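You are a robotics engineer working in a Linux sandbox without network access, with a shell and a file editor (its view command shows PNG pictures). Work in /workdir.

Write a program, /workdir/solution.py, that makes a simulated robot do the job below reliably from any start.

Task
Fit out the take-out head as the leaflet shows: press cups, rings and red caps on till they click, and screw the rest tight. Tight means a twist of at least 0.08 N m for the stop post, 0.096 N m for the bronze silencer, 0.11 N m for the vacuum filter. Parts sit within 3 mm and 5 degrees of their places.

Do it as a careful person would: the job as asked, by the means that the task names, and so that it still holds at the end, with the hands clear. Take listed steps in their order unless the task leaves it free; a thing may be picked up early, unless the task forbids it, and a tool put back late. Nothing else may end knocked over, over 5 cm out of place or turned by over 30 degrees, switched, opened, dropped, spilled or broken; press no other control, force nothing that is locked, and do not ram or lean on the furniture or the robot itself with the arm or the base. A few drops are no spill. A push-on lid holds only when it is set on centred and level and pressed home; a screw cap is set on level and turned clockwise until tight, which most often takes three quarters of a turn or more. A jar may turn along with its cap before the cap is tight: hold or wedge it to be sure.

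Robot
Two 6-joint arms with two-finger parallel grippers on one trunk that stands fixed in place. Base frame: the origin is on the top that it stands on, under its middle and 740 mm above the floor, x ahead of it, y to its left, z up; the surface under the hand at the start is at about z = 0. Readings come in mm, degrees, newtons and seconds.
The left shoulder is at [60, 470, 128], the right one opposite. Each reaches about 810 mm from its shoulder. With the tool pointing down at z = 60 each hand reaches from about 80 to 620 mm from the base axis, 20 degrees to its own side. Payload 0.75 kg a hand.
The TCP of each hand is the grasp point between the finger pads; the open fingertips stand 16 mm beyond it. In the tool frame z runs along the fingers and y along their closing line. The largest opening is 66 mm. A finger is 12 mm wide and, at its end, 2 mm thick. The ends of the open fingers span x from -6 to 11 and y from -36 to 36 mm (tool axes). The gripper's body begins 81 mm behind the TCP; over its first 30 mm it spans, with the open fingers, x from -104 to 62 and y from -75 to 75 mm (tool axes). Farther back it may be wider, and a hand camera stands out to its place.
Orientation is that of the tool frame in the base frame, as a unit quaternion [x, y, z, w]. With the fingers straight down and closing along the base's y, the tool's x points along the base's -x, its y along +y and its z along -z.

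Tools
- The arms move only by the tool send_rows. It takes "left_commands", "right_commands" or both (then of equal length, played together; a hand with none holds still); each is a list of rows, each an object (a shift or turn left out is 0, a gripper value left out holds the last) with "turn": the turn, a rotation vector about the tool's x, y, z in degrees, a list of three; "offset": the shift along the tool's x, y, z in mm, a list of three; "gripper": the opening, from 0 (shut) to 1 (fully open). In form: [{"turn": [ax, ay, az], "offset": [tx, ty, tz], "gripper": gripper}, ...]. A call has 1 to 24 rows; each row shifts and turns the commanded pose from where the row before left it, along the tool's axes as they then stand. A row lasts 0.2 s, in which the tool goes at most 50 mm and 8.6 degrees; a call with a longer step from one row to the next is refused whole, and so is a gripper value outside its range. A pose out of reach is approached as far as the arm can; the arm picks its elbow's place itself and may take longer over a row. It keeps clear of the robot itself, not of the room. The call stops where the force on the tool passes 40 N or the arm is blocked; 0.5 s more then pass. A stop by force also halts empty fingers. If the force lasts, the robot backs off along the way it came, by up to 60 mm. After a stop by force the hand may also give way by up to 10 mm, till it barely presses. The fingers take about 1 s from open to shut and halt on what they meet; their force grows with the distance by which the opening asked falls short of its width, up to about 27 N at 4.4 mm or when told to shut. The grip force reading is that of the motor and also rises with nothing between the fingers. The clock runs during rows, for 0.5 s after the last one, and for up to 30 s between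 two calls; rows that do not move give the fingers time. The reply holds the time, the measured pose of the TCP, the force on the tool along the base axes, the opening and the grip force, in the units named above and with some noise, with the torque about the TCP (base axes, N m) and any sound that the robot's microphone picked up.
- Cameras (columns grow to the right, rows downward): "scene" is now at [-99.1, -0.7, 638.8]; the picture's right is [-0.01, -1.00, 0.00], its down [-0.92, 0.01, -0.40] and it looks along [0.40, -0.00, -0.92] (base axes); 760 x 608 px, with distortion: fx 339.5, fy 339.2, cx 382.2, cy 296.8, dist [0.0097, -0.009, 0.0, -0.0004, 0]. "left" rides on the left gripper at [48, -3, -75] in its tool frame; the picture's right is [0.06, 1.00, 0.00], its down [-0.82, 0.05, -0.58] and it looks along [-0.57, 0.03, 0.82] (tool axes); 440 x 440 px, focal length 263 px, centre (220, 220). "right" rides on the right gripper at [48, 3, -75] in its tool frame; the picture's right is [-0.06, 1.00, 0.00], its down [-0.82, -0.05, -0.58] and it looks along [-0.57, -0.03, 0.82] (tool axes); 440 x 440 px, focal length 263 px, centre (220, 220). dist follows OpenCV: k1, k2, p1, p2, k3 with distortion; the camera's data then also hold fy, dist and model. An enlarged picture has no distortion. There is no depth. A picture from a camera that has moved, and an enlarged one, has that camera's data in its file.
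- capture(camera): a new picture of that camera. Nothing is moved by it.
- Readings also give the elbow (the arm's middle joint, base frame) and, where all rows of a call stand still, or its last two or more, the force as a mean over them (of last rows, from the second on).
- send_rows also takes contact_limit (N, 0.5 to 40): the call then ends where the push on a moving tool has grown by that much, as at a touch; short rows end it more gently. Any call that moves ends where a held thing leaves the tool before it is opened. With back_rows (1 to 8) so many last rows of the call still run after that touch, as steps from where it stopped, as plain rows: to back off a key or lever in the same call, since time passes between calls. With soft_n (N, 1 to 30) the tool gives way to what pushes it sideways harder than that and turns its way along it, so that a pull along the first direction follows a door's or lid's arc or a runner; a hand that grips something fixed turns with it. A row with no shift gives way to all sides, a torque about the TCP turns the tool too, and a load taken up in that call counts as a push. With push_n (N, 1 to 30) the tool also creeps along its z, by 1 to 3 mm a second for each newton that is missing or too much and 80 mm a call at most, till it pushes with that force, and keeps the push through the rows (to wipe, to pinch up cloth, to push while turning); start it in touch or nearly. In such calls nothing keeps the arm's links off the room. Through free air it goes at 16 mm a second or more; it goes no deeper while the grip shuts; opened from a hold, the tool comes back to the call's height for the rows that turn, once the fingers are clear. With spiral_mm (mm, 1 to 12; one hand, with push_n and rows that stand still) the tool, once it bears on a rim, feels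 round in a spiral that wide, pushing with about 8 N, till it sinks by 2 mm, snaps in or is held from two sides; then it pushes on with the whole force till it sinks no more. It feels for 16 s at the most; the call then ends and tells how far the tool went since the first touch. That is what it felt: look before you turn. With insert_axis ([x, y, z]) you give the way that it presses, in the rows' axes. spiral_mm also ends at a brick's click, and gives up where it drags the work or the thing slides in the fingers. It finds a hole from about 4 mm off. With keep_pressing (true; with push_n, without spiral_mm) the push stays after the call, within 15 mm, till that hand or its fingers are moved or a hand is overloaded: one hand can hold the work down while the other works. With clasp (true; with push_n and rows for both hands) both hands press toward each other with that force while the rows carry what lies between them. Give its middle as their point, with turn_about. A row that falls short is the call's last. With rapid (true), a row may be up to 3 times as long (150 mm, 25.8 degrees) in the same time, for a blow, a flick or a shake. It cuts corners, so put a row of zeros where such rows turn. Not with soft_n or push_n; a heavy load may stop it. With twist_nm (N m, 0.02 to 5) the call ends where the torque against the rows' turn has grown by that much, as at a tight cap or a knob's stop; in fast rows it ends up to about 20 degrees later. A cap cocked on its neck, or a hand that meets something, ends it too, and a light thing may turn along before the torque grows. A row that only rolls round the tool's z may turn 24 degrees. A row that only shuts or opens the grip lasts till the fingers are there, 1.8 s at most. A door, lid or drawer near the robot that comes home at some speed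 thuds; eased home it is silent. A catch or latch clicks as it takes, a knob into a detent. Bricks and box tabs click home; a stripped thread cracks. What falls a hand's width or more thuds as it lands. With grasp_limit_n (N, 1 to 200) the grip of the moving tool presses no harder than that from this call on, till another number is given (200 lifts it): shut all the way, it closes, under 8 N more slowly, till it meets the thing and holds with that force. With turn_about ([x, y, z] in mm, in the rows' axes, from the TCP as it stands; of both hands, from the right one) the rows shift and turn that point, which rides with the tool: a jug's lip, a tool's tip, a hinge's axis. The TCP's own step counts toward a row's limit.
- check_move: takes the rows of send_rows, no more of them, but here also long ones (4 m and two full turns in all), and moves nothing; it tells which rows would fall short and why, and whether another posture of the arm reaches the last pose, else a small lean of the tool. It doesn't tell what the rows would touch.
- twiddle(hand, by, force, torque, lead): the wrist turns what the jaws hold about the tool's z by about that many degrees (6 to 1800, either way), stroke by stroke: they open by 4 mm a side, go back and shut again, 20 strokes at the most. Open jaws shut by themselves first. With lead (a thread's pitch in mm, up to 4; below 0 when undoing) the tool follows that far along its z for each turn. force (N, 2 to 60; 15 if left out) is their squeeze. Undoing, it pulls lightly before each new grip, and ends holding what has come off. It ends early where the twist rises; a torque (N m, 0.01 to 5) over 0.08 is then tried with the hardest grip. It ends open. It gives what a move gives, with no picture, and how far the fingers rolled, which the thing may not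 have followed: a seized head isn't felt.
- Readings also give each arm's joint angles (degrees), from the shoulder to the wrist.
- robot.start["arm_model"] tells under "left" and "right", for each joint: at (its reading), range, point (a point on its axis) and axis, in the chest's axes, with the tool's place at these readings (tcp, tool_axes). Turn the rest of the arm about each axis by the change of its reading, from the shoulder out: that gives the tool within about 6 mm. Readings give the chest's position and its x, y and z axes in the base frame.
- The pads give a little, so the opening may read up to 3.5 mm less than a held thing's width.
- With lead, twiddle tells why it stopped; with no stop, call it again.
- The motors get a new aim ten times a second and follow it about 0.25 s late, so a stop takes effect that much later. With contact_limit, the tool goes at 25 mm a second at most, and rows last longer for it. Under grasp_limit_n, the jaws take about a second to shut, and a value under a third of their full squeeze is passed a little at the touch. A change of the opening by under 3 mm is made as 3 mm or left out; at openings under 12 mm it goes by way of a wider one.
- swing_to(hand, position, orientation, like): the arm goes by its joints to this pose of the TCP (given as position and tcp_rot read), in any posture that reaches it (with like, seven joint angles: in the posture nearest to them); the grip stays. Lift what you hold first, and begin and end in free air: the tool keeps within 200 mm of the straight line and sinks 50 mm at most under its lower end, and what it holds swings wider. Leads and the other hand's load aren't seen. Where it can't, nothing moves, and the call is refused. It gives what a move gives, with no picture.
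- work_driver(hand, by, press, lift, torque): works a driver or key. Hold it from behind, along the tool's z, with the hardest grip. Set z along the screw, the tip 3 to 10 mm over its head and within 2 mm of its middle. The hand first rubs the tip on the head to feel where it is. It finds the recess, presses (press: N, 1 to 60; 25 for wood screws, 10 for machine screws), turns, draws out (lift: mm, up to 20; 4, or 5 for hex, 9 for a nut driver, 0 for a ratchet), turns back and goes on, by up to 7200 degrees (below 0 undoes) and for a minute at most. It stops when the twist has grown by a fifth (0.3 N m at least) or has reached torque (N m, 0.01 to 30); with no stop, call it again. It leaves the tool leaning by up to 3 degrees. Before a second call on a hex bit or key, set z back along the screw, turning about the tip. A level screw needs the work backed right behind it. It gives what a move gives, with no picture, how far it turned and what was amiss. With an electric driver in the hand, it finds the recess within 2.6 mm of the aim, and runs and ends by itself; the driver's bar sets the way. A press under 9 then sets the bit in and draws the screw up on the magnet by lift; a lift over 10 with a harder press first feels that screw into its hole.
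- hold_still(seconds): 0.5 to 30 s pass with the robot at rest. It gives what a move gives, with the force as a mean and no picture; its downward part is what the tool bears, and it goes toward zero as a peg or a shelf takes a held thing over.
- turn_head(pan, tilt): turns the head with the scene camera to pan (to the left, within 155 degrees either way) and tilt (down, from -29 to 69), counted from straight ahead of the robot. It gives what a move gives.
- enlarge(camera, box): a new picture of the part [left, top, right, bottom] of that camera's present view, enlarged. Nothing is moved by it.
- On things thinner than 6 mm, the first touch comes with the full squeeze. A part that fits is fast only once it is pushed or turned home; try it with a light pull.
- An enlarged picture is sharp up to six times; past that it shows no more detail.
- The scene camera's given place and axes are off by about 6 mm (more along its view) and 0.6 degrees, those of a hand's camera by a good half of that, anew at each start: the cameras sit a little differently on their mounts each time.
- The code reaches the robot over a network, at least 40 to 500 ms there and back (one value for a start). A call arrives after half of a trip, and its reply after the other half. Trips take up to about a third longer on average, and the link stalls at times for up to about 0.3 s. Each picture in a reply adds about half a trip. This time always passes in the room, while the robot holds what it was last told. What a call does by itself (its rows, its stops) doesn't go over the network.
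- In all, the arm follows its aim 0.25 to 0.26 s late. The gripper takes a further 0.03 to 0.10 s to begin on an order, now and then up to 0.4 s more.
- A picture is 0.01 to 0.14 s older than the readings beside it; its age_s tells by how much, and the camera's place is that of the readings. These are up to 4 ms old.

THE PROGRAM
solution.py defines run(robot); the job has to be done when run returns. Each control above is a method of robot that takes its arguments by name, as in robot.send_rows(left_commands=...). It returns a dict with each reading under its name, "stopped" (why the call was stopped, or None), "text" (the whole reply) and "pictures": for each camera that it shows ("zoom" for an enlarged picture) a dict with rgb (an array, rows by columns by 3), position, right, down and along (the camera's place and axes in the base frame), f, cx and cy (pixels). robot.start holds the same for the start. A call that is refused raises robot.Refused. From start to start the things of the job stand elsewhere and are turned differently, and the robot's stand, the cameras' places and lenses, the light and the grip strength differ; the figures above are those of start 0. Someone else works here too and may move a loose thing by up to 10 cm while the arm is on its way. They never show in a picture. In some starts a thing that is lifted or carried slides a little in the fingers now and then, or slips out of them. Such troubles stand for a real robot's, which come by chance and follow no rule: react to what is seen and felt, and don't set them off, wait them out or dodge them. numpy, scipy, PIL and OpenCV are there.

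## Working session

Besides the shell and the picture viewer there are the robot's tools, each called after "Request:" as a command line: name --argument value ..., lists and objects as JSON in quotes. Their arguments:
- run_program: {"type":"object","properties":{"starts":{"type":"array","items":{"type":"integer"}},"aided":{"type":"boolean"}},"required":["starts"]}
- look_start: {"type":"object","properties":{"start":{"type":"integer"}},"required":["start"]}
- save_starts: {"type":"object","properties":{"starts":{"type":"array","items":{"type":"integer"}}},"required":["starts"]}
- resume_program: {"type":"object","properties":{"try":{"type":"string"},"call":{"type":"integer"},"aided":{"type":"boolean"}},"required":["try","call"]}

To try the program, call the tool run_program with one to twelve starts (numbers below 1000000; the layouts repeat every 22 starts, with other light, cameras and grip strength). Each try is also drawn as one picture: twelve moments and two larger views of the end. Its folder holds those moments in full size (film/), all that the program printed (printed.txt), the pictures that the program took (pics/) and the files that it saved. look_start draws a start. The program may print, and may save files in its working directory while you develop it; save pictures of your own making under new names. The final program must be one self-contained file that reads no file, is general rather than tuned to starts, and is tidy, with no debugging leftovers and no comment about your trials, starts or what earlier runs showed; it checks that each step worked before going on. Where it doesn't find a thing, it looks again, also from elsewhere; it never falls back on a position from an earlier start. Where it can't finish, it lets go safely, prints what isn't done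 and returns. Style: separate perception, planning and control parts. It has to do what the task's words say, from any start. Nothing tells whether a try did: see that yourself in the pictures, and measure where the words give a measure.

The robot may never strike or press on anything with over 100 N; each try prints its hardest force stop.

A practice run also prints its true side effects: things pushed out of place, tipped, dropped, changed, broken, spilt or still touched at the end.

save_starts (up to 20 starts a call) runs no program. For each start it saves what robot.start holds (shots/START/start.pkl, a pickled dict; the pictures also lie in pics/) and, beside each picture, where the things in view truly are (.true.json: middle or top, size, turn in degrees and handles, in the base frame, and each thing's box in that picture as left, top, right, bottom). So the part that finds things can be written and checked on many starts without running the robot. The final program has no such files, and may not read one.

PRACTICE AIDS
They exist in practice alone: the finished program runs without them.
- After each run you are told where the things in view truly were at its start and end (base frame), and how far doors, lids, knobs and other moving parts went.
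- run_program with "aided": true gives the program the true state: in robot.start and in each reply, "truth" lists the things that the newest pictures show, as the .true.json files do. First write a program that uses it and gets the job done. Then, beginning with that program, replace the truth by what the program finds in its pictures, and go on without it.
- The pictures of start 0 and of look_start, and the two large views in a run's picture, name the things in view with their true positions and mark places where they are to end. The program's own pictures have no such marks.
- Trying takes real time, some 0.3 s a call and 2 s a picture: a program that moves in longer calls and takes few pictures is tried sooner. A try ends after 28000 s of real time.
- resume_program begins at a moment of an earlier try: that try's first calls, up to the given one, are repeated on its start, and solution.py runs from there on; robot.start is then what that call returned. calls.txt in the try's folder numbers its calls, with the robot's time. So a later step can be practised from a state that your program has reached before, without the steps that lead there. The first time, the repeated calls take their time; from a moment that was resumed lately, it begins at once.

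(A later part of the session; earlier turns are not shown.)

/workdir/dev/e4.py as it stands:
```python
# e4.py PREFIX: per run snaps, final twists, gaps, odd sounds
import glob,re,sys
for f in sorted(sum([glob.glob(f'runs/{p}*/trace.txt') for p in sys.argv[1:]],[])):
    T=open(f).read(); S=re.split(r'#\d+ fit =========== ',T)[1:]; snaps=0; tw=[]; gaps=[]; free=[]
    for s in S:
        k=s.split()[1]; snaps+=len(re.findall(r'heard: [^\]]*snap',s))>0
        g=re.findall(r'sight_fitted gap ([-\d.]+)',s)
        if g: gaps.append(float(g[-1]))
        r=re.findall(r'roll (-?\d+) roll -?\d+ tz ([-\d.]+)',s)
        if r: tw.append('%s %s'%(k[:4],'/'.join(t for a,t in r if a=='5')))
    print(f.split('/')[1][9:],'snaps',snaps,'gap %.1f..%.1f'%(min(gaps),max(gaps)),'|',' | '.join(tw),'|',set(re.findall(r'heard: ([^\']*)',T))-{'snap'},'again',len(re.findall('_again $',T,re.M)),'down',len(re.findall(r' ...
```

```bash
cd /workdir; python3 dev/e4.py 037; cat dev/t.sh; wc -l src/*.py
```

```text
661 snaps 10 gap -0.1..0.7 | sile 0.15/0.25/0.27 | filt 0.18/0.16/0.33 | post 0.24/0.15/0.34 | post 0.08/0.15/0.17/0.30 | set() again 0 down 4
662 snaps 10 gap -0.9..0.8 | sile 0.20/0.21/0.23 | filt 0.17/0.24/0.38 | post 0.09/0.11/0.15/0.19/0.20/0.27 | post 0.22/0.37 | set() again 0 down 3
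663 snaps 10 gap -0.4..0.5 | sile 0.23/0.26 | filt 0.20/0.25/0.51 | post 0.17/0.33 | post 0.20/0.22 | set() again 0 down 4
664 snaps 10 gap -1.0..0.6 | sile 0.20/0.20/0.31 | filt 0.26/0.25 | post 0.19/0.23 | post 0.15/0.29 | set() again 0 down 4
665 snaps 10 gap -0.3..0.8 | sile 0.13/0.17/0.22/0.29 | filt 0.18/0.26/0.30 | post 0.17/0.19/0.23 | post 0.20/0.21/0.19 | set() again 0 down 3
667 snaps 10 gap -0.2..1.1 | sile 0.19/0.28 | filt 0.20/0.23/0.69 | post 0.13/0.21/0.22 | post 0.12/0.18/0.26 | set() again 1 down 3
668 snaps 10 gap -0.3..0.8 | sile 0.16/0.22/0.22 | filt 0.19/0.19/0.43 | post 0.13/0.14/0.26/0.29 | post 0.14/0.20/0.24 | set() again 0 down 17
669 snaps 10 gap -0.3..0.7 | sile 0.15/0.26/0.28 | filt 0.21/0.52 | post 0.12/0.28/0.38 | post 0.15/0.20/0.19 | set() again 0 down 5
670 snaps 10 gap -0.5..0.9 | sile 0.27/0.32 | filt 0.15/0.25/0.23 | post 0.19/0.22/0.19 | post 0.08/0.12/0.15/0.15/0.35 | set() again 0 down 4
674 snaps 10 gap -0.6..0.8 | sile 0.11/0.14/0.28/0.25 | filt 0.31/0.15/0.55 | post 0.10/0.15/0.23/0.41 | post 0.25/0.12/0.22 | set() again 1 down 3
676 snaps 10 gap -0.8..0.5 | sile 0.23/0.22 | filt 0.11/0.18/0.21/0.31 | post 0.24/0.18 | post 0.20/0.22 | set() again 0 down 4
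680 snaps 10 gap -0.8..0.4 | sile 0.20/0.18/0.21 | filt 0.23/0.28 | post 0.24/0.17/0.28 | post 0.07/0.21/0.21/0.17/0.29 | set() again 1 down 3
#!/bin/bash
# t.sh run pattern before after
grep -v "^      [a-z]*\((LY.*)\)\? q" runs/$1/trace.txt | grep -m${5:-1} -B$3 -A$4 -- "$2" | sed 's/ plate \[.*//; s/ drift.*//' | cut -c1-${W:-175}
  113 src/a_geom.py
  332 src/b_things.py
  265 src/c_see.py
  320 src/d_eyes.py
  332 src/e_plan.py
  183 src/f_arm.py
  397 src/g_job.py
 1942 total
```

```bash
cd /workdir; cat src/g_job.py
```

```text
class Job:
    ATTEMPTS = 7

    def __init__(self, robot):
        self.robot, self.eyes = robot, Eyes(robot)
        self.calibration = self.eyes.calibration
        self.arms = [Arm(robot, side, self.calibration) for side in SIDES]
        self.setbacks = 0

    # Getting about

    def travel(self, arm, goal):
        """Takes a hand to this stance, or to travelling height above it, with the other hand out of the way."""
        if goal is not PARKED:
            self.make_room_for(arm)
        arm.rise_to(TRAVEL_HEIGHT)
        goal = np.r_[goal[:2], max(goal[2], TRAVEL_HEIGHT), goal[3:]]
        arm.glide(plan_route(Room(self.eyes), arm.chain, arm.shape, arm.stance, goal))

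    def park(self, arm):
        if abs(arm.stance - PARKED)[:3].max() > 20:
            self.travel(arm, PARKED)

    def make_room_for(self, arm):
        for other in self.arms:
            if other is not arm:
                self.park(other)

    def hover(self, arm, tool):
        self.travel(arm, stance_of(arm.chain, tool))
        arm.settle(tool, 4, tries=3)

    def open_ways(self, ways):
        """Those of these ways down that their arms can go, each with its arm; first those with room to spare."""
        for margin, clearance in ((8, 2), (4, 2), (0, -1)):
            for way in ways:
                if way.clearance > clearance:
                    arm, = (arm for arm in self.arms if arm.chain is way.chain)
                    self.make_room_for(arm)
                    if arm.can_descend(way.tool, margin):
                        yield arm, way

    def reachable(self, ways):
        """The best open way with its arm; after setbacks a later one, so as not to fail alike again."""
        found = list(islice(self.open_ways(ways), max(self.setbacks, 1)))
        if not found:
            raise Mishap('there is no clear way for a hand')
        return found[-1]

    def nearest_arm(self, point):
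        return min(self.arms, key=lambda arm: distance_from(arm.chain, point))

    # Looking about

    def sweep(self):
        """Takes the hands' cameras over the table. Gives their views, each with a point over its middle."""
        for arm in self.arms:
            arm.grip(Arm.FULL_OPENING)
            for stance in plan_sweep(Room(self.eyes), arm.chain):
                self.travel(arm, stance)
                yield self.eyes.hand_view(arm, close=False), carry(arm.tool, (-30, 0, 0))

    def survey(self):
        """Takes stock with the scene camera; if that doesn't show the plate, the hands look for it."""
        for arm in self.arms:
            self.park(arm)
        if not self.eyes.survey() and not any(self.eyes.find_plate(view) for view, _ in self.sweep()):
            raise Mishap('the plate is not to be seen')

    def search(self, kind):
        """Looks with the hands' cameras for a part that the scene camera doesn't show."""
        for view, middle in self.sweep():
            self.eyes.sight_parts(view, middle, 140)
            if self.eyes.loose(kind):
                return
        raise Mishap(f'no loose {kind.name} is to be seen')

    def prepare(self):
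        """Clears the view, then calibrates each arm on the plate."""
        for arm in self.arms:
            start = arm.stance
            arm.glide(stances_through([start, np.r_[CORRIDOR, start[1:]], PARKED]))
        self.survey()
        for arm in self.arms:
            good = 0
            for stance in plan_looks(Room(self.eyes), arm.chain, self.eyes.plate):
                self.travel(arm, stance)
                arm.settle(tools_at(arm.chain, stance)[0], 25, tries=1)
                good += self.eyes.sight_plate(self.eyes.hand_view(arm, calibrate=not good), lost=not good)
            if good < 2:
                raise Mishap(f'the {arm.side} camera does not find the plate')
        self.calibration.loosen(0)
        self.survey()

    # Handling a loose part

    def pick(self, part, seat):
        """Picks the part up with the arm that is best placed for it and for its seat. Gives that arm."""
        kind, chains = part.kind, [arm.chain for arm in self.arms]
        for _ in range(4):
            arm, way = self.reachable(plan_picks(Room(self.eyes, without=part), chains, part, seat))
            arm.grip(wide_opening(kind))
            self.hover(arm, raised(way.tool, 30) @ frame((0, 0, -30)))
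            axis, part = part.pose[:3, 2], self.eyes.sight_around(self.eyes.hand_view(arm, close=False), part)
            grasp = grasp_of(arm.chain, part, way.roll, way.lean)
            if (norm(step_of(inv(way.tool) @ grasp)) < 15 and axis @ part.pose[:3, 2] > 0.9
                    and Room(self.eyes, without=part).clearance_above(grasp, arm.shape) > min(way.clearance - 2, 4)):
                break
        else:
            raise Mishap(f'there is no sure grasp of the {kind.name}')
        for _ in range(2):
            arm.settle(grasp, 1, rise=30, tries=4)
            self.eyes.sight_again(self.eyes.hand_view(arm, wide=False), part)
            grasp = grasp_of(arm.chain, part, way.roll, way.lean)
            if norm((grasp - arm.tool)[:3, 3]) < (1.4 if kind.twist else 2.2):
                break
        arm.grip(0)
        arm.held = held_by(arm.tool, part)
        if not arm.holds:
            raise Mishap(f'the fingers missed the {kind.name}')
        self.eyes.parts.remove(part)
        arm.rise_to(TRAVEL_HEIGHT)
        self.check_hold(arm)
        return arm

    def check_hold(self, arm):
        if not arm.holds:
            raise Mishap(f'the {arm.held.kind.name} has slipped out of the fingers')

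    def let_go(self, arm, kind):
        arm.ease()
        arm.held = None
        arm.grip(2 * kind.solid.radius + 10)

    def lower(self, arm, goal, depth=0.0):
        """Lets the tool sink without force till it rests on something or is at this height over the goal."""
        for _ in range(24):
            height = arm.height_over(goal)
            if height < depth + 0.3 or arm.clicked:
                break
            arm.bear(goal, sink=min(2.5 if height < 15 else 5, height - depth + 0.5))
            if arm.height_over(goal) > height - 0.5:
                break

    def set_down(self, arm, taker):
        """Puts the held part on a free place, as upright as can be, for the taker to pick up. Gives the part."""
        kind, tilt = arm.held.kind, resting_tilt(pivot_of(arm.held))
        _, way = self.reachable(plan_deposits(Room(self.eyes), self.eyes.plate, arm.chain, arm.held, taker.chain))
        self.hover(arm, raised(way.tool, 45))
        self.check_hold(arm)
        seen = self.eyes.sight_held(self.eyes.hand_view(arm, wide=False), arm)
        goal = depositing(arm.chain, arm.held, way.place, way.roll, tilt)
        arm.settle(raised(goal, 5 if seen else 16), 2)
        arm.clicked = False
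        self.lower(arm, goal, -4)
        self.let_go(arm, kind)
        self.eyes.parts.append(resting_at(arm.chain, kind, way.place, way.roll, tilt))
        arm.rise_to(TRAVEL_HEIGHT)
        return self.eyes.parts[-1]

    def fetch(self, site):
        """Gives an arm that holds a part for this site foot down, after standing it up or passing it over."""
        if not self.eyes.loose(site.kind):
            self.survey()
        if not self.eyes.loose(site.kind):
            self.search(site.kind)
        seat = self.eyes.seat(site)
        parts = sorted(self.eyes.loose(site.kind), key=lambda part: (not part.upright, norm(part.middle - seat)))
        part = parts[self.setbacks // 2 % len(parts)]
        for _ in range(7):
            arm = self.pick(part, seat)
            slanted = abs(pivot_of(arm.held)) > SLIGHT + 3
            if not slanted and distance_from(arm.chain, seat) <= REACH:
                return arm
            part = self.set_down(arm, arm if slanted else self.nearest_arm(seat))
        raise Mishap(f'the {site.kind.name} does not get to where it is needed')

    # Working at a site

    def best_roll(self, arm, site, tool_for):
        return self.reachable(plan_seatings(Room(self.eyes, without=site), arm.chain, site.kind, tool_for))[1].roll

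    def seating_roll(self, arm, site):
        return self.best_roll(arm, site, lambda roll: seating(arm.chain, arm.held, self.eyes.seat(site), roll))

    def look_at_held(self, arm, view):
        self.check_hold(arm)
        if not self.eyes.sight_held(view, arm) or abs(pivot_of(arm.held)) > SLIGHT + 8:
            raise Mishap(f'the {arm.held.kind.name} does not sit well in the fingers')

    def line_up(self, arm, site, roll):
        """Brings the held part just over its pin. Gives the tool's frame for the part in its seat."""
        kind = site.kind
        above = (CUP.seat + CUP.solid.height - RING.seat if kind is RING else kind.entry) + 1.5

        def goal():
            return seating(arm.chain, arm.held, self.eyes.seat(site), roll)

        self.hover(arm, raised(goal(), max(kind.entry + 35, above + 20)))
        view = self.eyes.hand_view(arm)
        self.look_at_held(arm, view)
        self.calibration.loosen(2, arm.side)
        if not self.eyes.sight_plate(view):
            raise Mishap('the plate is not where it was')
        for _ in range(3):
            aimed = goal()
            arm.settle(raised(aimed, above), 0.6)
            self.look_at_held(arm, self.eyes.hand_view(arm, wide=False))
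            if norm((goal() - aimed)[:2, 3]) < 0.7:
                break
        arm.clicked = False
        return goal()

    def gap_at(self, arm, site):
        self.calibration.loosen(3, arm.side)
        return self.eyes.sight_fitted(self.eyes.hand_view(arm), site)

    def come_back(self, arm, site, opening, goal, above=0.0):
        """Brings the fingers to a part that sits on its pin; the goal gives their frame for the part in its seat."""
        arm.grip(opening)
        self.hover(arm, raised(goal(), 45))
        gap = self.gap_at(arm, site)
        arm.settle(raised(goal(), gap + above), 0.6)
        arm.clicked = False

    def press(self, arm, goal, jam=np.inf):
        """Pushes harder and harder till the part clicks home. Gives up early if it stays above the jam's height."""
        self.lower(arm, goal)
        for force in range(2, 17 + 4 * self.setbacks, 2):
            if arm.clicked or arm.stopped or arm.height_over(goal) < -4 or (force > 10 and arm.height_over(goal) > jam):
                break
            arm.bear(goal, sink=1, force=force)
        return arm.clicked or arm.height_over(goal) < jam

    def press_on(self, arm, site):
        roll = self.seating_roll(arm, site)
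        for jam in (site.kind.entry - 4, site.kind.entry - 4, np.inf):
            if self.press(arm, self.line_up(arm, site, roll), jam):
                break
        site.filled = True
        self.let_go(arm, site.kind)
        return arm.clicked

    def press_again(self, arm, site):
        """Pushes with the fingertips on top of a part that sits on its pin.

        A push counts without a click if the part was home before, or if it is the third.
        """
        solid = site.kind.solid

        def tool_for(roll):
            return holding(arm.chain, self.eyes.seat(site) + (0, 0, solid.height), (3.5, 0, TIP), roll, 0)

        roll = self.best_roll(arm, site, tool_for)
        self.come_back(arm, site, 2 * solid.radius - 5.5 if solid.bore else 3, lambda: tool_for(roll), above=3)
        self.press(arm, tool_for(roll))
        arm.ease()
        return arm.clicked or site.done or self.setbacks > 2

    def stroke_at(self, arm, site):
        return plan_stroke(Room(self.eyes, without=site), arm.chain, site.kind, self.eyes.seat(site))

    def screw_on(self, arm, site):
        stroke, centred = self.stroke_at(arm, site), is_centred(arm.held)
        roll = stroke[0] if centred else self.seating_roll(arm, site)
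        for least_depth in (1.7, 1.7, 0.8):
            goal = self.line_up(arm, site, roll)
            self.lower(arm, goal)
            arm.bear(goal, sink=1, force=2)
            if arm.height_over(goal) < site.kind.entry - least_depth:
                break
        else:
            raise Mishap(f'the {site.kind.name} does not go onto its thread')
        centred, arm.held, site.filled = centred and is_centred(arm.held), None, True
        if centred:
            return self.tighten(arm, site.kind, *stroke)
        self.let_go(arm, site.kind)
        return self.screw_again(arm, site)

    def screw_again(self, arm, site):
        """Takes hold squarely of a part that sits on its pin, and tightens it."""
        stroke = self.stroke_at(arm, site)

        def goal():
            return grasp_of(arm.chain, Part(site.kind, frame(self.eyes.seat(site))), stroke[0], 0)

        self.come_back(arm, site, wide_opening(site.kind), goal)
        arm.grip(0)
        arm.bear(goal(), sink=1, force=2)
        return self.tighten(arm, site.kind, *stroke)

    def regrip(self, arm, kind, roll):
        """Lets go of a screwed part, turns back to this roll and takes hold again."""
        arm.grip(2 * kind.solid.radius + 9)
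        arm.roll(arm.stance[3] - roll, twist_nm=0.1)
        if arm.stopped:
            raise Mishap(f'the fingers met something beside the {kind.name}')
        arm.grip(0)

    def turn(self, arm, kind, angle, **options):
        """Screws a part on by this angle, if the fingers are on it before and after."""
        if arm.opening > kind.solid.radius:
            arm.roll(angle, **options)
        if arm.opening <= kind.solid.radius:
            raise Mishap(f'the fingers are off the {kind.name}')

    def tighten(self, arm, kind, first, last):
        """Screws stroke by stroke till the twist rises, then on in small steps. Tells whether it got tight.

        The readings of the twist are noisy: the fewer there are, the more they have to exceed what is needed.
        """
        for stroke in range(int(1700 // (first - last)) + 1):
            if stroke:
                self.regrip(arm, kind, first)
            self.turn(arm, kind, arm.stance[3] - last, twist_nm=0.6 * kind.twist)
            if arm.stopped:
                break
            if not stroke:
                arm.ease()
        if arm.stance[3] - last < 40:
            self.regrip(arm, kind, last + 50)
        twists = []
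        for _ in range(8):
            self.turn(arm, kind, 5)
            twists = twists[-3:] + [arm.twist - Arm.IDLE_TWIST]
            if np.mean(twists) > kind.twist + 0.16 / len(twists):
                break
        arm.grip(2 * kind.solid.radius + 10)
        print(f'The {kind.name} took a twist of {np.mean(twists):.2f} N m; {kind.twist} are needed.')
        return np.mean(twists) > kind.twist

    # The whole job

    def fit(self, site):
        screwed = site.kind.twist > 0
        if site.filled:
            arm = self.nearest_arm(self.eyes.seat(site))
            home = (self.screw_again if screwed else self.press_again)(arm, site)
        else:
            arm = self.fetch(site)
            home = (self.screw_on if screwed else self.press_on)(arm, site)
        arm.rise_to(arm.tool[2, 3] + 45)
        site.done = self.gap_at(arm, site) < (2.5 if arm.clicked else 1.5) and home
        if not site.done:
            raise Mishap(f'the {site.kind.name} is not home')

    def stand_down(self):
        """Puts down whatever a hand still holds, and takes both out of the way."""
        for arm in self.arms:
            if arm.holds:
                self.set_down(arm, arm)
            arm.held = None
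            if arm.shut:
                arm.grip(arm.opening + 10)
        for arm in self.arms:
            self.park(arm)

    def persist(self, step, *arguments):
        """Tries a step till it works, taking stock anew after each mishap."""
        for attempt in range(self.ATTEMPTS):
            self.setbacks = attempt
            try:
                if attempt:
                    self.stand_down()
                    self.survey()
                return step(*arguments)
            except (Mishap, ValueError, self.robot.Refused) as mishap:
                print(f'Setback: {mishap}')
        raise Mishap('no attempt is left')

    def mend(self):
        """Presses all pressed parts once more if one was heard to pop loose."""
        if any(arm.pops for arm in self.arms):
            for arm in self.arms:
                arm.pops = 0
            for site in uncovered(self.eyes.sites):
                if site.done and not site.kind.twist:
                    self.persist(self.fit, site)

    def do(self):
        self.persist(self.prepare)
        for site in self.eyes.sites:
            self.persist(self.fit, site)
            self.mend()


def run(robot):
    job = Job(robot)
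    for step in (job.do, job.stand_down):
        try:
            step()
        except (Mishap, ValueError, robot.Refused) as trouble:
            print(f'Stopped: {trouble}')
    missing = [site.kind.name for site in job.eyes.sites if not site.done]
    print('Not done: ' + ', '.join(missing) if missing else 'The take-out head is fitted out.')
```

```bash
cd /workdir; cat src/a_geom.py src/e_plan.py
```

```text
"""Fits out the take-out head: cups, rings and caps are pressed on, the rest is screwed tight.

The file has four parts: the models of the things and of the arms, perception, planning and control.
Lengths are in mm and angles in degrees; a frame is a 4 x 4 matrix.
"""
from dataclasses import dataclass
from itertools import islice

import cv2
import numpy as np
from scipy.spatial.transform import Rotation

# ======================================================================================================
# Geometry
# ======================================================================================================

inv = np.linalg.inv
norm = np.linalg.norm


def frame(position=(0, 0, 0), turn=(0, 0, 0)):
    """The frame with this origin and rotation vector."""
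    result = np.eye(4)
    result[:3, :3] = cv2.Rodrigues(np.radians(np.array(turn, float)))[0]
    result[:3, 3] = position
    return result


def frame_of(axes, position):
    result = np.eye(4)
    result[:3, :3] = Rotation.from_matrix(axes).as_matrix()
    result[:3, 3] = position
    return result


def nudge(step):
    """The frame for a six-vector of shift and turn."""
    return frame(step[:3], step[3:])


def step_of(pose):
    return np.r_[pose[:3, 3], Rotation.from_matrix(pose[:3, :3]).as_rotvec(degrees=True)]


def carry(pose, points):
    return np.asarray(points, float) @ pose[:3, :3].T + pose[:3, 3]


def raised(pose, height):
    return frame((0, 0, height)) @ pose


def between(start, end, share):
    pose = start @ frame(turn=step_of(inv(start) @ end)[3:] * share)
    pose[:3, 3] = start[:3, 3] + (end[:3, 3] - start[:3, 3]) * share
    return pose


def pointing_down(position, yaw):
    """The tool with its fingers down; at yaw 0 they close along y and the camera looks ahead."""
    return frame(position, (0, 0, yaw)) @ np.diag([-1.0, 1, -1, 1])


def yaw_of(tool):
    return np.degrees(np.arctan2(-tool[0, 1], tool[1, 1]))


def wrapped(angle):
    return (angle + 180) % 360 - 180


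def unit(vectors):
    return vectors / np.maximum(norm(vectors, axis=-1, keepdims=True), 1e-9)


class Chain:
    """The six joints of an arm."""
    JOINTS = [0, 1, 3, 4, 5, 6]

    def __init__(self, model, chest):
        self.rest = np.array(model['at'])[self.JOINTS]
        self.limits = np.array(model['range'])[self.JOINTS]
        self.points = carry(chest, np.array(model['point'])[self.JOINTS])
        self.axes = unit(np.array(model['axis'])[self.JOINTS]) @ chest[:3, :3].T
        self.tool = chest @ frame_of(np.array(model['tool_axes']).T, model['tcp'])
        self.shoulder = self.points[1]

    def solve(self, angles):
        """The tool's frame, its Jacobian (mm and degrees for each degree) and the joints' places."""
        pose, axes, points = np.eye(4), [], []
        for axis, point, angle in zip(self.axes, self.points, angles - self.rest):
            axes.append(pose[:3, :3] @ axis)
            points.append(carry(pose, point))
            link = frame(turn=axis * angle)
            link[:3, 3] = point - link[:3, :3] @ point
            pose = pose @ link
        pose, axes, points = pose @ self.tool, np.array(axes), np.array(points)
        return pose, np.vstack([np.radians(np.cross(axes, pose[:3, 3] - points).T), axes.T]), points

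    def forward(self, angles):
        return self.solve(angles)[0]

    def inverse(self, goal, angles):
        """The joint angles for this tool frame that lie nearest to the given ones."""
        angles = np.array(angles, float)
        for _ in range(30):
            pose, jacobian, _ = self.solve(angles)
            miss = np.r_[goal[:3, 3] - pose[:3, 3], step_of(goal @ inv(pose))[3:]]
            change = np.linalg.solve(jacobian.T @ jacobian + 1e-5 * np.eye(6), jacobian.T @ miss)
            angles += change * min(1, 25 / max(abs(change).max(), 1e-9))
            if abs(change).max() < 1e-3:
                break
        return angles


# ======================================================================================================
# Planning
# ======================================================================================================

TIP = 15.5             # how far the fingertips stand beyond the TCP
TRAVEL_HEIGHT = 135    # of the TCP; what it holds then clears everything on the plate
REACH = 540            # from the shoulder, as far as the arm works well with its fingers down
ROLL_LIMIT = 160
LEANS = (-55, 40)      # as far as the hand can lean at the table, with the camera's side down and with the motor's
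SLIGHT = 22            # a part that is slanted this much in the fingers can still be put on its pin
SQUARE = 2.5           # and one that is slanted no more than this counts as straight
CORRIDOR = 250         # at this distance from its shoulder a hand can swing round freely
PARKED = np.array([230, 0, 230, 0, 0, 0.0])


# A stance gives the tool's pose round its shoulder: radius, azimuth, height, roll, sway and lean.

def tools_at(chain, stances):
    radius, azimuth, height, roll, sway, lean = np.atleast_2d(stances).T
    tools = np.tile(np.eye(4), (len(radius), 1, 1))
    tools[:, :3, :3] = Rotation.from_euler('ZXY', np.c_[azimuth + roll, sway, lean + 180], degrees=True).as_matrix()
    outward = np.c_[np.cos(np.radians(azimuth)), np.sin(np.radians(azimuth))]
    tools[:, :2, 3] = chain.shoulder[:2] + radius[:, None] * outward
    tools[:, 2, 3] = height
    return tools


def stance_over(chain, point, roll=0.0, lean=0.0):
    x, y = point[:2] - chain.shoulder[:2]
    return np.array([np.hypot(x, y), np.degrees(np.arctan2(y, x)), point[2], roll, 0, lean])


def stance_of(chain, tool):
    stance = stance_over(chain, tool[:3, 3])
    yaw, stance[4], stance[5] = Rotation.from_matrix(tool[:3, :3] * (-1, 1, -1)).as_euler('ZXY', degrees=True)
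    stance[3] = wrapped(yaw - stance[1])
    return stance


def levelled(stance, most=SLIGHT):
    return np.r_[stance[:5], np.clip(stance[5], -most, most)]


def distance_from(chain, point):
    return norm(point[:2] - chain.shoulder[:2])


def holding(chain, place, in_hand, roll, lean):
    """The tool's frame that brings a point of the tool frame to this place."""
    tool = tools_at(chain, stance_over(chain, place, roll, lean))[0]
    tool[:3, 3] -= tool[:3, :3] @ in_hand
    return tool


def hand_shape(opening, held=None):
    """Points on the hand, and on what it holds, in the tool frame."""
    fingers = [(2.5 + across * (5.5 + 0.3 * up), side * (opening / 2 + out), 16 - up)
               for up in (0, 6, 13, 21, 30, 45, 70) for across in (-1, 0, 1) for side in (1, -1)
               for out in (0.1 * up, 2 + min(0.47 * up, 22))]
    rail = box_points((-33, 0, 33), about(77, 11), (-78, -105))
    camera = box_points((45, 62), (-12, 12), (-72, -100))
    motor = box_points(np.linspace(-122, -50, 6), about(32, 16), (-100, -145))
    wrist = [Solid.circle(45, height, 20)[0] for height in (-150, -200, -240)]
    load = [carry(held.pose, held.kind.solid.hull())] if held else []
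    return np.vstack([fingers, rail, camera, motor, *wrist, *load])


class Room:
    """What the hands have to keep clear of."""

    def __init__(self, eyes, without=None):
        self.to_plate = inv(eyes.plate)
        self.to_leaflet = None if eyes.leaflet is None else inv(eyes.leaflet)
        posts = [(0, 0, *block) for block in POLE_BLOCKS]
        for chain in eyes.calibration.chains.values():
            posts += [(*chain.shoulder[:2], 110, 20), (*chain.shoulder[:2], 76, 175)]
        for solid, place in plate_solids([site for site in eyes.sites if site is not without]):
            posts.append((*carry(eyes.plate, place)[:2], solid.radius, place[2] + solid.height))
        for part in eyes.parts:
            if part is not without:
                hull = carry(part.pose, part.kind.solid.hull())
                posts.append((*part.middle[:2], norm((hull - part.middle)[:, :2], axis=1).max(), hull[:, 2].max()))
        self.posts = np.array(posts)

    def distance(self, points):
        """From each point to the nearest obstacle on the table; the plate's top counts as 6 mm of room."""
        along = POLE_ENDS[1] - POLE_ENDS[0]
        on_pole = POLE_ENDS[0] + np.outer(np.clip((points - POLE_ENDS[0]) @ along / (along @ along), 0, 1), along)
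        local = carry(self.to_plate, points)
        distances = [norm(points - on_pole, axis=1) - POLE_RADIUS - 8,
                     np.maximum((abs(local[:, :2]) - PLATE_HALF).max(1), 3 * (local[:, 2] - PLATE_TOP) + 6)]
        if self.to_leaflet is not None:
            x, y, z = carry(self.to_leaflet, points).T
            up = unit(LEAFLET_TOP)
            faces = z * up[0] - x * up[2], abs(y) - LEAFLET_HALF, z - LEAFLET_TOP[2], x - LEAFLET_DEPTH
            distances.append(np.max(faces, 0) - 6)
        distances, low = np.min(distances, 0), points[:, 2] < 200
        x, y, radius, top = self.posts.T
        beside = np.hypot(points[low, :1] - x, points[low, 1:2] - y) - radius
        distances[low] = np.minimum(distances[low], np.maximum(beside, points[low, 2:] - top).min(1))
        return distances

    def clearance(self, tools, shape):
        placed = [carry(tool, shape) for tool in tools]
        return np.array([min(self.distance(points).min(), 3 * points[:, 2].min() + 6) for points in placed])

    def clearance_above(self, tool, shape):
        """The least clearance on the way straight down to this frame."""
        heights = np.linspace(0, max(TRAVEL_HEIGHT - tool[2, 3], 0), 4)
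        return self.clearance([raised(tool, height) for height in heights], shape).min()


def stances_through(corners):
    """Steps from stance to stance that are short enough for a row each."""
    steps = []
    for start, end in zip(corners, corners[1:]):
        radius, azimuth, height, roll, sway, lean = end - start
        way = norm([radius, np.radians(azimuth) * max(start[0], end[0]), height])
        count = int(np.ceil(max(way / 30, norm([azimuth + roll, sway, lean]) / 7)))
        steps += [start + (end - start) * (index + 1) / count for index in range(count)]
    return np.array(steps or corners[-1:])


def plan_route(room, chain, shape, start, goal):
    """The stances of a clear way at travelling height: direct, or drawn in toward the shoulder."""
    options = [[]]
    for radius in (min(start[0], goal[0]), 340, CORRIDOR):
        for rolls in ((start[3], goal[3]), (start[3],) * 2, (goal[3],) * 2, (0, 0)):
            first, second = levelled(start), levelled(goal)
            first[0], second[0], (first[3], second[3]) = radius, radius, rolls
            options.append([first, second])
    best, least = None, np.inf
    for corners in options:
        stances = stances_through([start, levelled(start), *corners, levelled(goal), goal])
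        if len(stances) < least:
            cost = len(stances) + (np.maximum(18 - room.clearance(tools_at(chain, stances), shape), 0) ** 2).sum() / 10
            if cost < least:
                best, least = stances, cost
    return best


@dataclass
class Approach:
    """A way for a hand to come straight down on something."""
    chain: Chain
    tool: np.ndarray
    roll: float
    clearance: float
    cost: float
    lean: float = 0.0
    place: np.ndarray = None


def approach(room, chain, shape, tool, roll, effort=0.0, **details):
    """Rates a way down. A hand that leans far does so best to its side."""
    clearance = room.clearance_above(tool, shape)
    handy = 90 if tool[2, 2] > -np.cos(np.radians(SLIGHT + 2)) else 0
    return Approach(chain, tool, roll, clearance, effort + abs(abs(roll) - handy) / 40 - min(clearance, 12), **details)


def cheapest_first(approaches):
    return sorted(approaches, key=lambda way: way.cost)


def wide_opening(kind):
    return 2 * kind.solid.radius + 14


def pivot_of(held):
    """By how much a held part is turned about the closing line of the fingers."""
    return np.degrees(np.arctan2(held.pose[0, 2], -held.pose[2, 2]))


def held_by(tool, part):
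    """The part in the frame of a tool that has closed on it."""
    held = Part(part.kind, inv(tool) @ part.pose)
    return Part(part.kind, frame(held.pose[:3, 3] * (1, 0, 1), (0, 180 - pivot_of(held), 0)))


def roll_across(chain, part, near):
    """The roll nearest to the given one at which the fingers close across a lying part."""
    along = np.degrees(np.arctan2(part.pose[1, 2], part.pose[0, 2])) - stance_over(chain, part.middle)[1]
    return near + wrapped(2 * (along - near)) / 2


def grasp_of(chain, part, roll, lean):
    kind = part.kind
    if part.upright and abs(lean) <= SLIGHT:
        return holding(chain, part.pose[:3, 3] + (0, 0, kind.hold), (0 if kind.twist else 1, 0, TIP), roll, lean)
    in_hand = (3.5, 0, TIP - np.clip(kind.solid.radius - 5, 3, 10))
    return holding(chain, part.middle, in_hand, roll_across(chain, part, roll) if part.lying else roll, lean)


def resting_tilt(pivot):
    """The tilt nearest to upright with which a held part can be put down, if need be falling the last few degrees."""
    return next(tilt for tilt in (0, 90, -90, 180) if LEANS[0] - 10 <= wrapped(pivot + tilt) <= LEANS[1] + 10)


def lean_for(pivot, tilt):
    """The lean that gives a held part this tilt, and the degrees that are missing."""
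    wanted = wrapped(pivot + tilt)
    lean = np.clip(wanted, *LEANS)
    return lean, abs(wanted - lean)


def effort_of(held):
    """What it takes to get a part that is held like this onto its pin."""
    pivot = pivot_of(held)
    if abs(pivot) <= SLIGHT:
        return abs(pivot) / 3
    tilt = resting_tilt(pivot)
    return 16 + 8 * abs(tilt) / 90 + lean_for(pivot, tilt)[1] / 4


def plan_grasps(room, chain, part, leans=(0, -10, 10, -20, 20, -30, 30, -40, 40, -50)):
    rolls = [roll_across(chain, part, near) for near in (-90, 90)] if part.lying else about(ROLL_LIMIT - 10, 15)
    shape, ways = hand_shape(wide_opening(part.kind)), []
    for lean in leans:
        for roll in rolls:
            tool = grasp_of(chain, part, roll, lean)
            if abs(roll) < ROLL_LIMIT:
                effort = effort_of(held_by(tool, part)) + abs(lean) / 25
                ways.append(approach(room, chain, shape, tool, roll, effort, lean=lean))
    return cheapest_first(ways)


def plan_picks(room, chains, part, seat):
    """Grasps by either arm; one that reaches the seat as well saves passing the part over."""
    ways = []
    for chain in chains:
        distance = distance_from(chain, part.middle)
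        for way in plan_grasps(room, chain, part) if distance < REACH + 130 else ():
            way.cost += distance / 200 + max(distance - REACH, 0) / 2 + 10 * (distance_from(chain, seat) > REACH)
            ways.append(way)
    return cheapest_first(ways)


def resting_at(chain, kind, place, roll, tilt):
    """The part that rests on this place with this tilt toward the way that the roll gives."""
    height = kind.solid.radius if abs(tilt) == 90 else kind.solid.height / 2
    foot = place + (0, 0, height - kind.solid.height / 2)
    return Part(kind, frame(foot, (0, 0, stance_over(chain, place)[1] + roll)) @ kind.solid.turned(tilt))


def depositing(chain, held, place, roll, tilt):
    """The tool's frame that brings the held part to rest on this place."""
    lean, missing = lean_for(pivot_of(held), tilt)
    middle = resting_at(chain, held.kind, place, roll, tilt).middle
    on_rim = held.kind.solid.radius * np.sin(np.radians(missing))
    return holding(chain, middle + (0, 0, on_rim), held.middle, roll, lean)


def free_places(room, plate, chains, kind, roomy):
    """A dozen places, each with a cost, that are free and within good reach of these arms."""
    places = box_points(np.arange(60, 450, 12), about(430, 12), 0)
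    if not roomy:
        places = np.vstack([places, carry(plate, box_points(about(40, 4), about(124, 4), PLATE_TOP))])
    space = np.minimum(room.distance(places + (0, 0, 8)) - kind.solid.radius + 6 * (places[:, 2] > 0),
                       room.distance(places * (1, 1, 0) + (0, 0, 170)) - 70)
    reaches = np.array([norm(places[:, :2] - chain.shoulder[:2], axis=1) for chain in chains])
    strain = np.maximum(reaches - (420 if roomy else REACH - 30), 250 - reaches).max(0)
    comfort = np.minimum(space, 100) / 3 if roomy else np.minimum(space, 20)
    costs = np.maximum(strain, 0) / 3 + 8 * (places[:, 2] > 0) - comfort
    found = []
    for _ in range(12):
        index = costs.argmin()
        found.append((places[index], costs[index]))
        costs[norm(places - places[index], axis=1) < 25] = np.inf
    return found


def plan_deposits(room, plate, chain, held, taker):
    """Ways to put a held part down, as upright as can be, where the taker's arm gets a good grasp of it."""
    kind, pivot = held.kind, pivot_of(held)
    tilt, shape, ways = resting_tilt(pivot), hand_shape(wide_opening(kind)), []
    for place, cost in free_places(room, plate, (chain, taker), kind, abs(pivot) > SLIGHT):
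        here = [approach(room, chain, shape, depositing(chain, held, place, roll, tilt), roll, cost / 2, place=place)
                for roll in ((-90, 90) if tilt else about(ROLL_LIMIT - 10, 15))]
        for way in cheapest_first(here)[:3]:
            part = resting_at(chain, kind, place, way.roll, tilt)
            way.cost += plan_grasps(room, taker, part, (-50, 40) if tilt else (0,))[0].cost
            ways.append(way)
    return cheapest_first(ways)


def is_centred(held):
    """Whether the part's axis is the one that the hand rolls about."""
    return abs(pivot_of(held)) <= SQUARE and abs(held.pose[0, 3]) < 1.6


def seating(chain, held, seat, roll):
    """The tool's frame that stands the held part upright in this seat."""
    return holding(chain, seat, held.pose[:3, 3], roll, pivot_of(held) if abs(pivot_of(held)) > SQUARE else 0)


def plan_seatings(room, chain, kind, tool_for):
    shape = hand_shape(wide_opening(kind))
    return cheapest_first(approach(room, chain, shape, tool_for(roll), roll) for roll in about(ROLL_LIMIT - 10, 15))


def plan_stroke(room, chain, kind, seat):
    """The rolls between which the hand can turn freely on a screwed part, the higher first."""
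    rolls = about(ROLL_LIMIT - 10, 10)
    tools = [grasp_of(chain, Part(kind, frame(seat)), roll, 0) for roll in rolls]
    shape = hand_shape(wide_opening(kind))
    clearances = np.minimum([room.clearance_above(tool, shape[shape[:, 2] < -60]) - 12 for tool in tools],
                            room.clearance(tools, shape))
    spans = [(high, low) for high in range(len(rolls)) for low in range(high - 5)]
    high, low = max(spans, key=lambda span: 4 * min(clearances[span[1]:span[0] + 1].min(), 5) + span[0] - span[1])
    return rolls[high], rolls[low]


def plan_looks(room, chain, plate):
    """Stances that show the plate from different sides, to calibrate the arm by."""
    near_half = carry(plate, (0, 50 * np.sign(carry(inv(plate), chain.shoulder)[1]), 0))
    radius, azimuth = stance_over(chain, near_half)[:2]
    looks = []
    for back, height, wanted, lean in ((10, 215, 0, 0), (0, 150, 70, 0), (0, 150, -70, 0), (150, 150, 0, -25)):
        options = [np.array([min(radius, 480) - back, azimuth, height, roll, 0, lean]) for roll in about(90, 15)]
        clearances = room.clearance(tools_at(chain, options), hand_shape(66))
        looks.append(options[np.argmax(np.minimum(clearances, 35) - abs(about(90, 15) - wanted) / 15)])
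    return looks


def plan_sweep(room, chain):
    """Stances from which a hand's camera shows the table within the arm's reach, piece by piece."""
    inward = -np.sign(chain.shoulder[1])
    stances = [np.array([radius, inward * azimuth, 210, 0, 0, 0.0])
               for radius, azimuths in ((420, range(10, 111, 25)), (230, range(110, -11, -40))) for azimuth in azimuths]
    return [stance for stance in stances if room.clearance(tools_at(chain, stance), hand_shape(66))[0] > 25]
```

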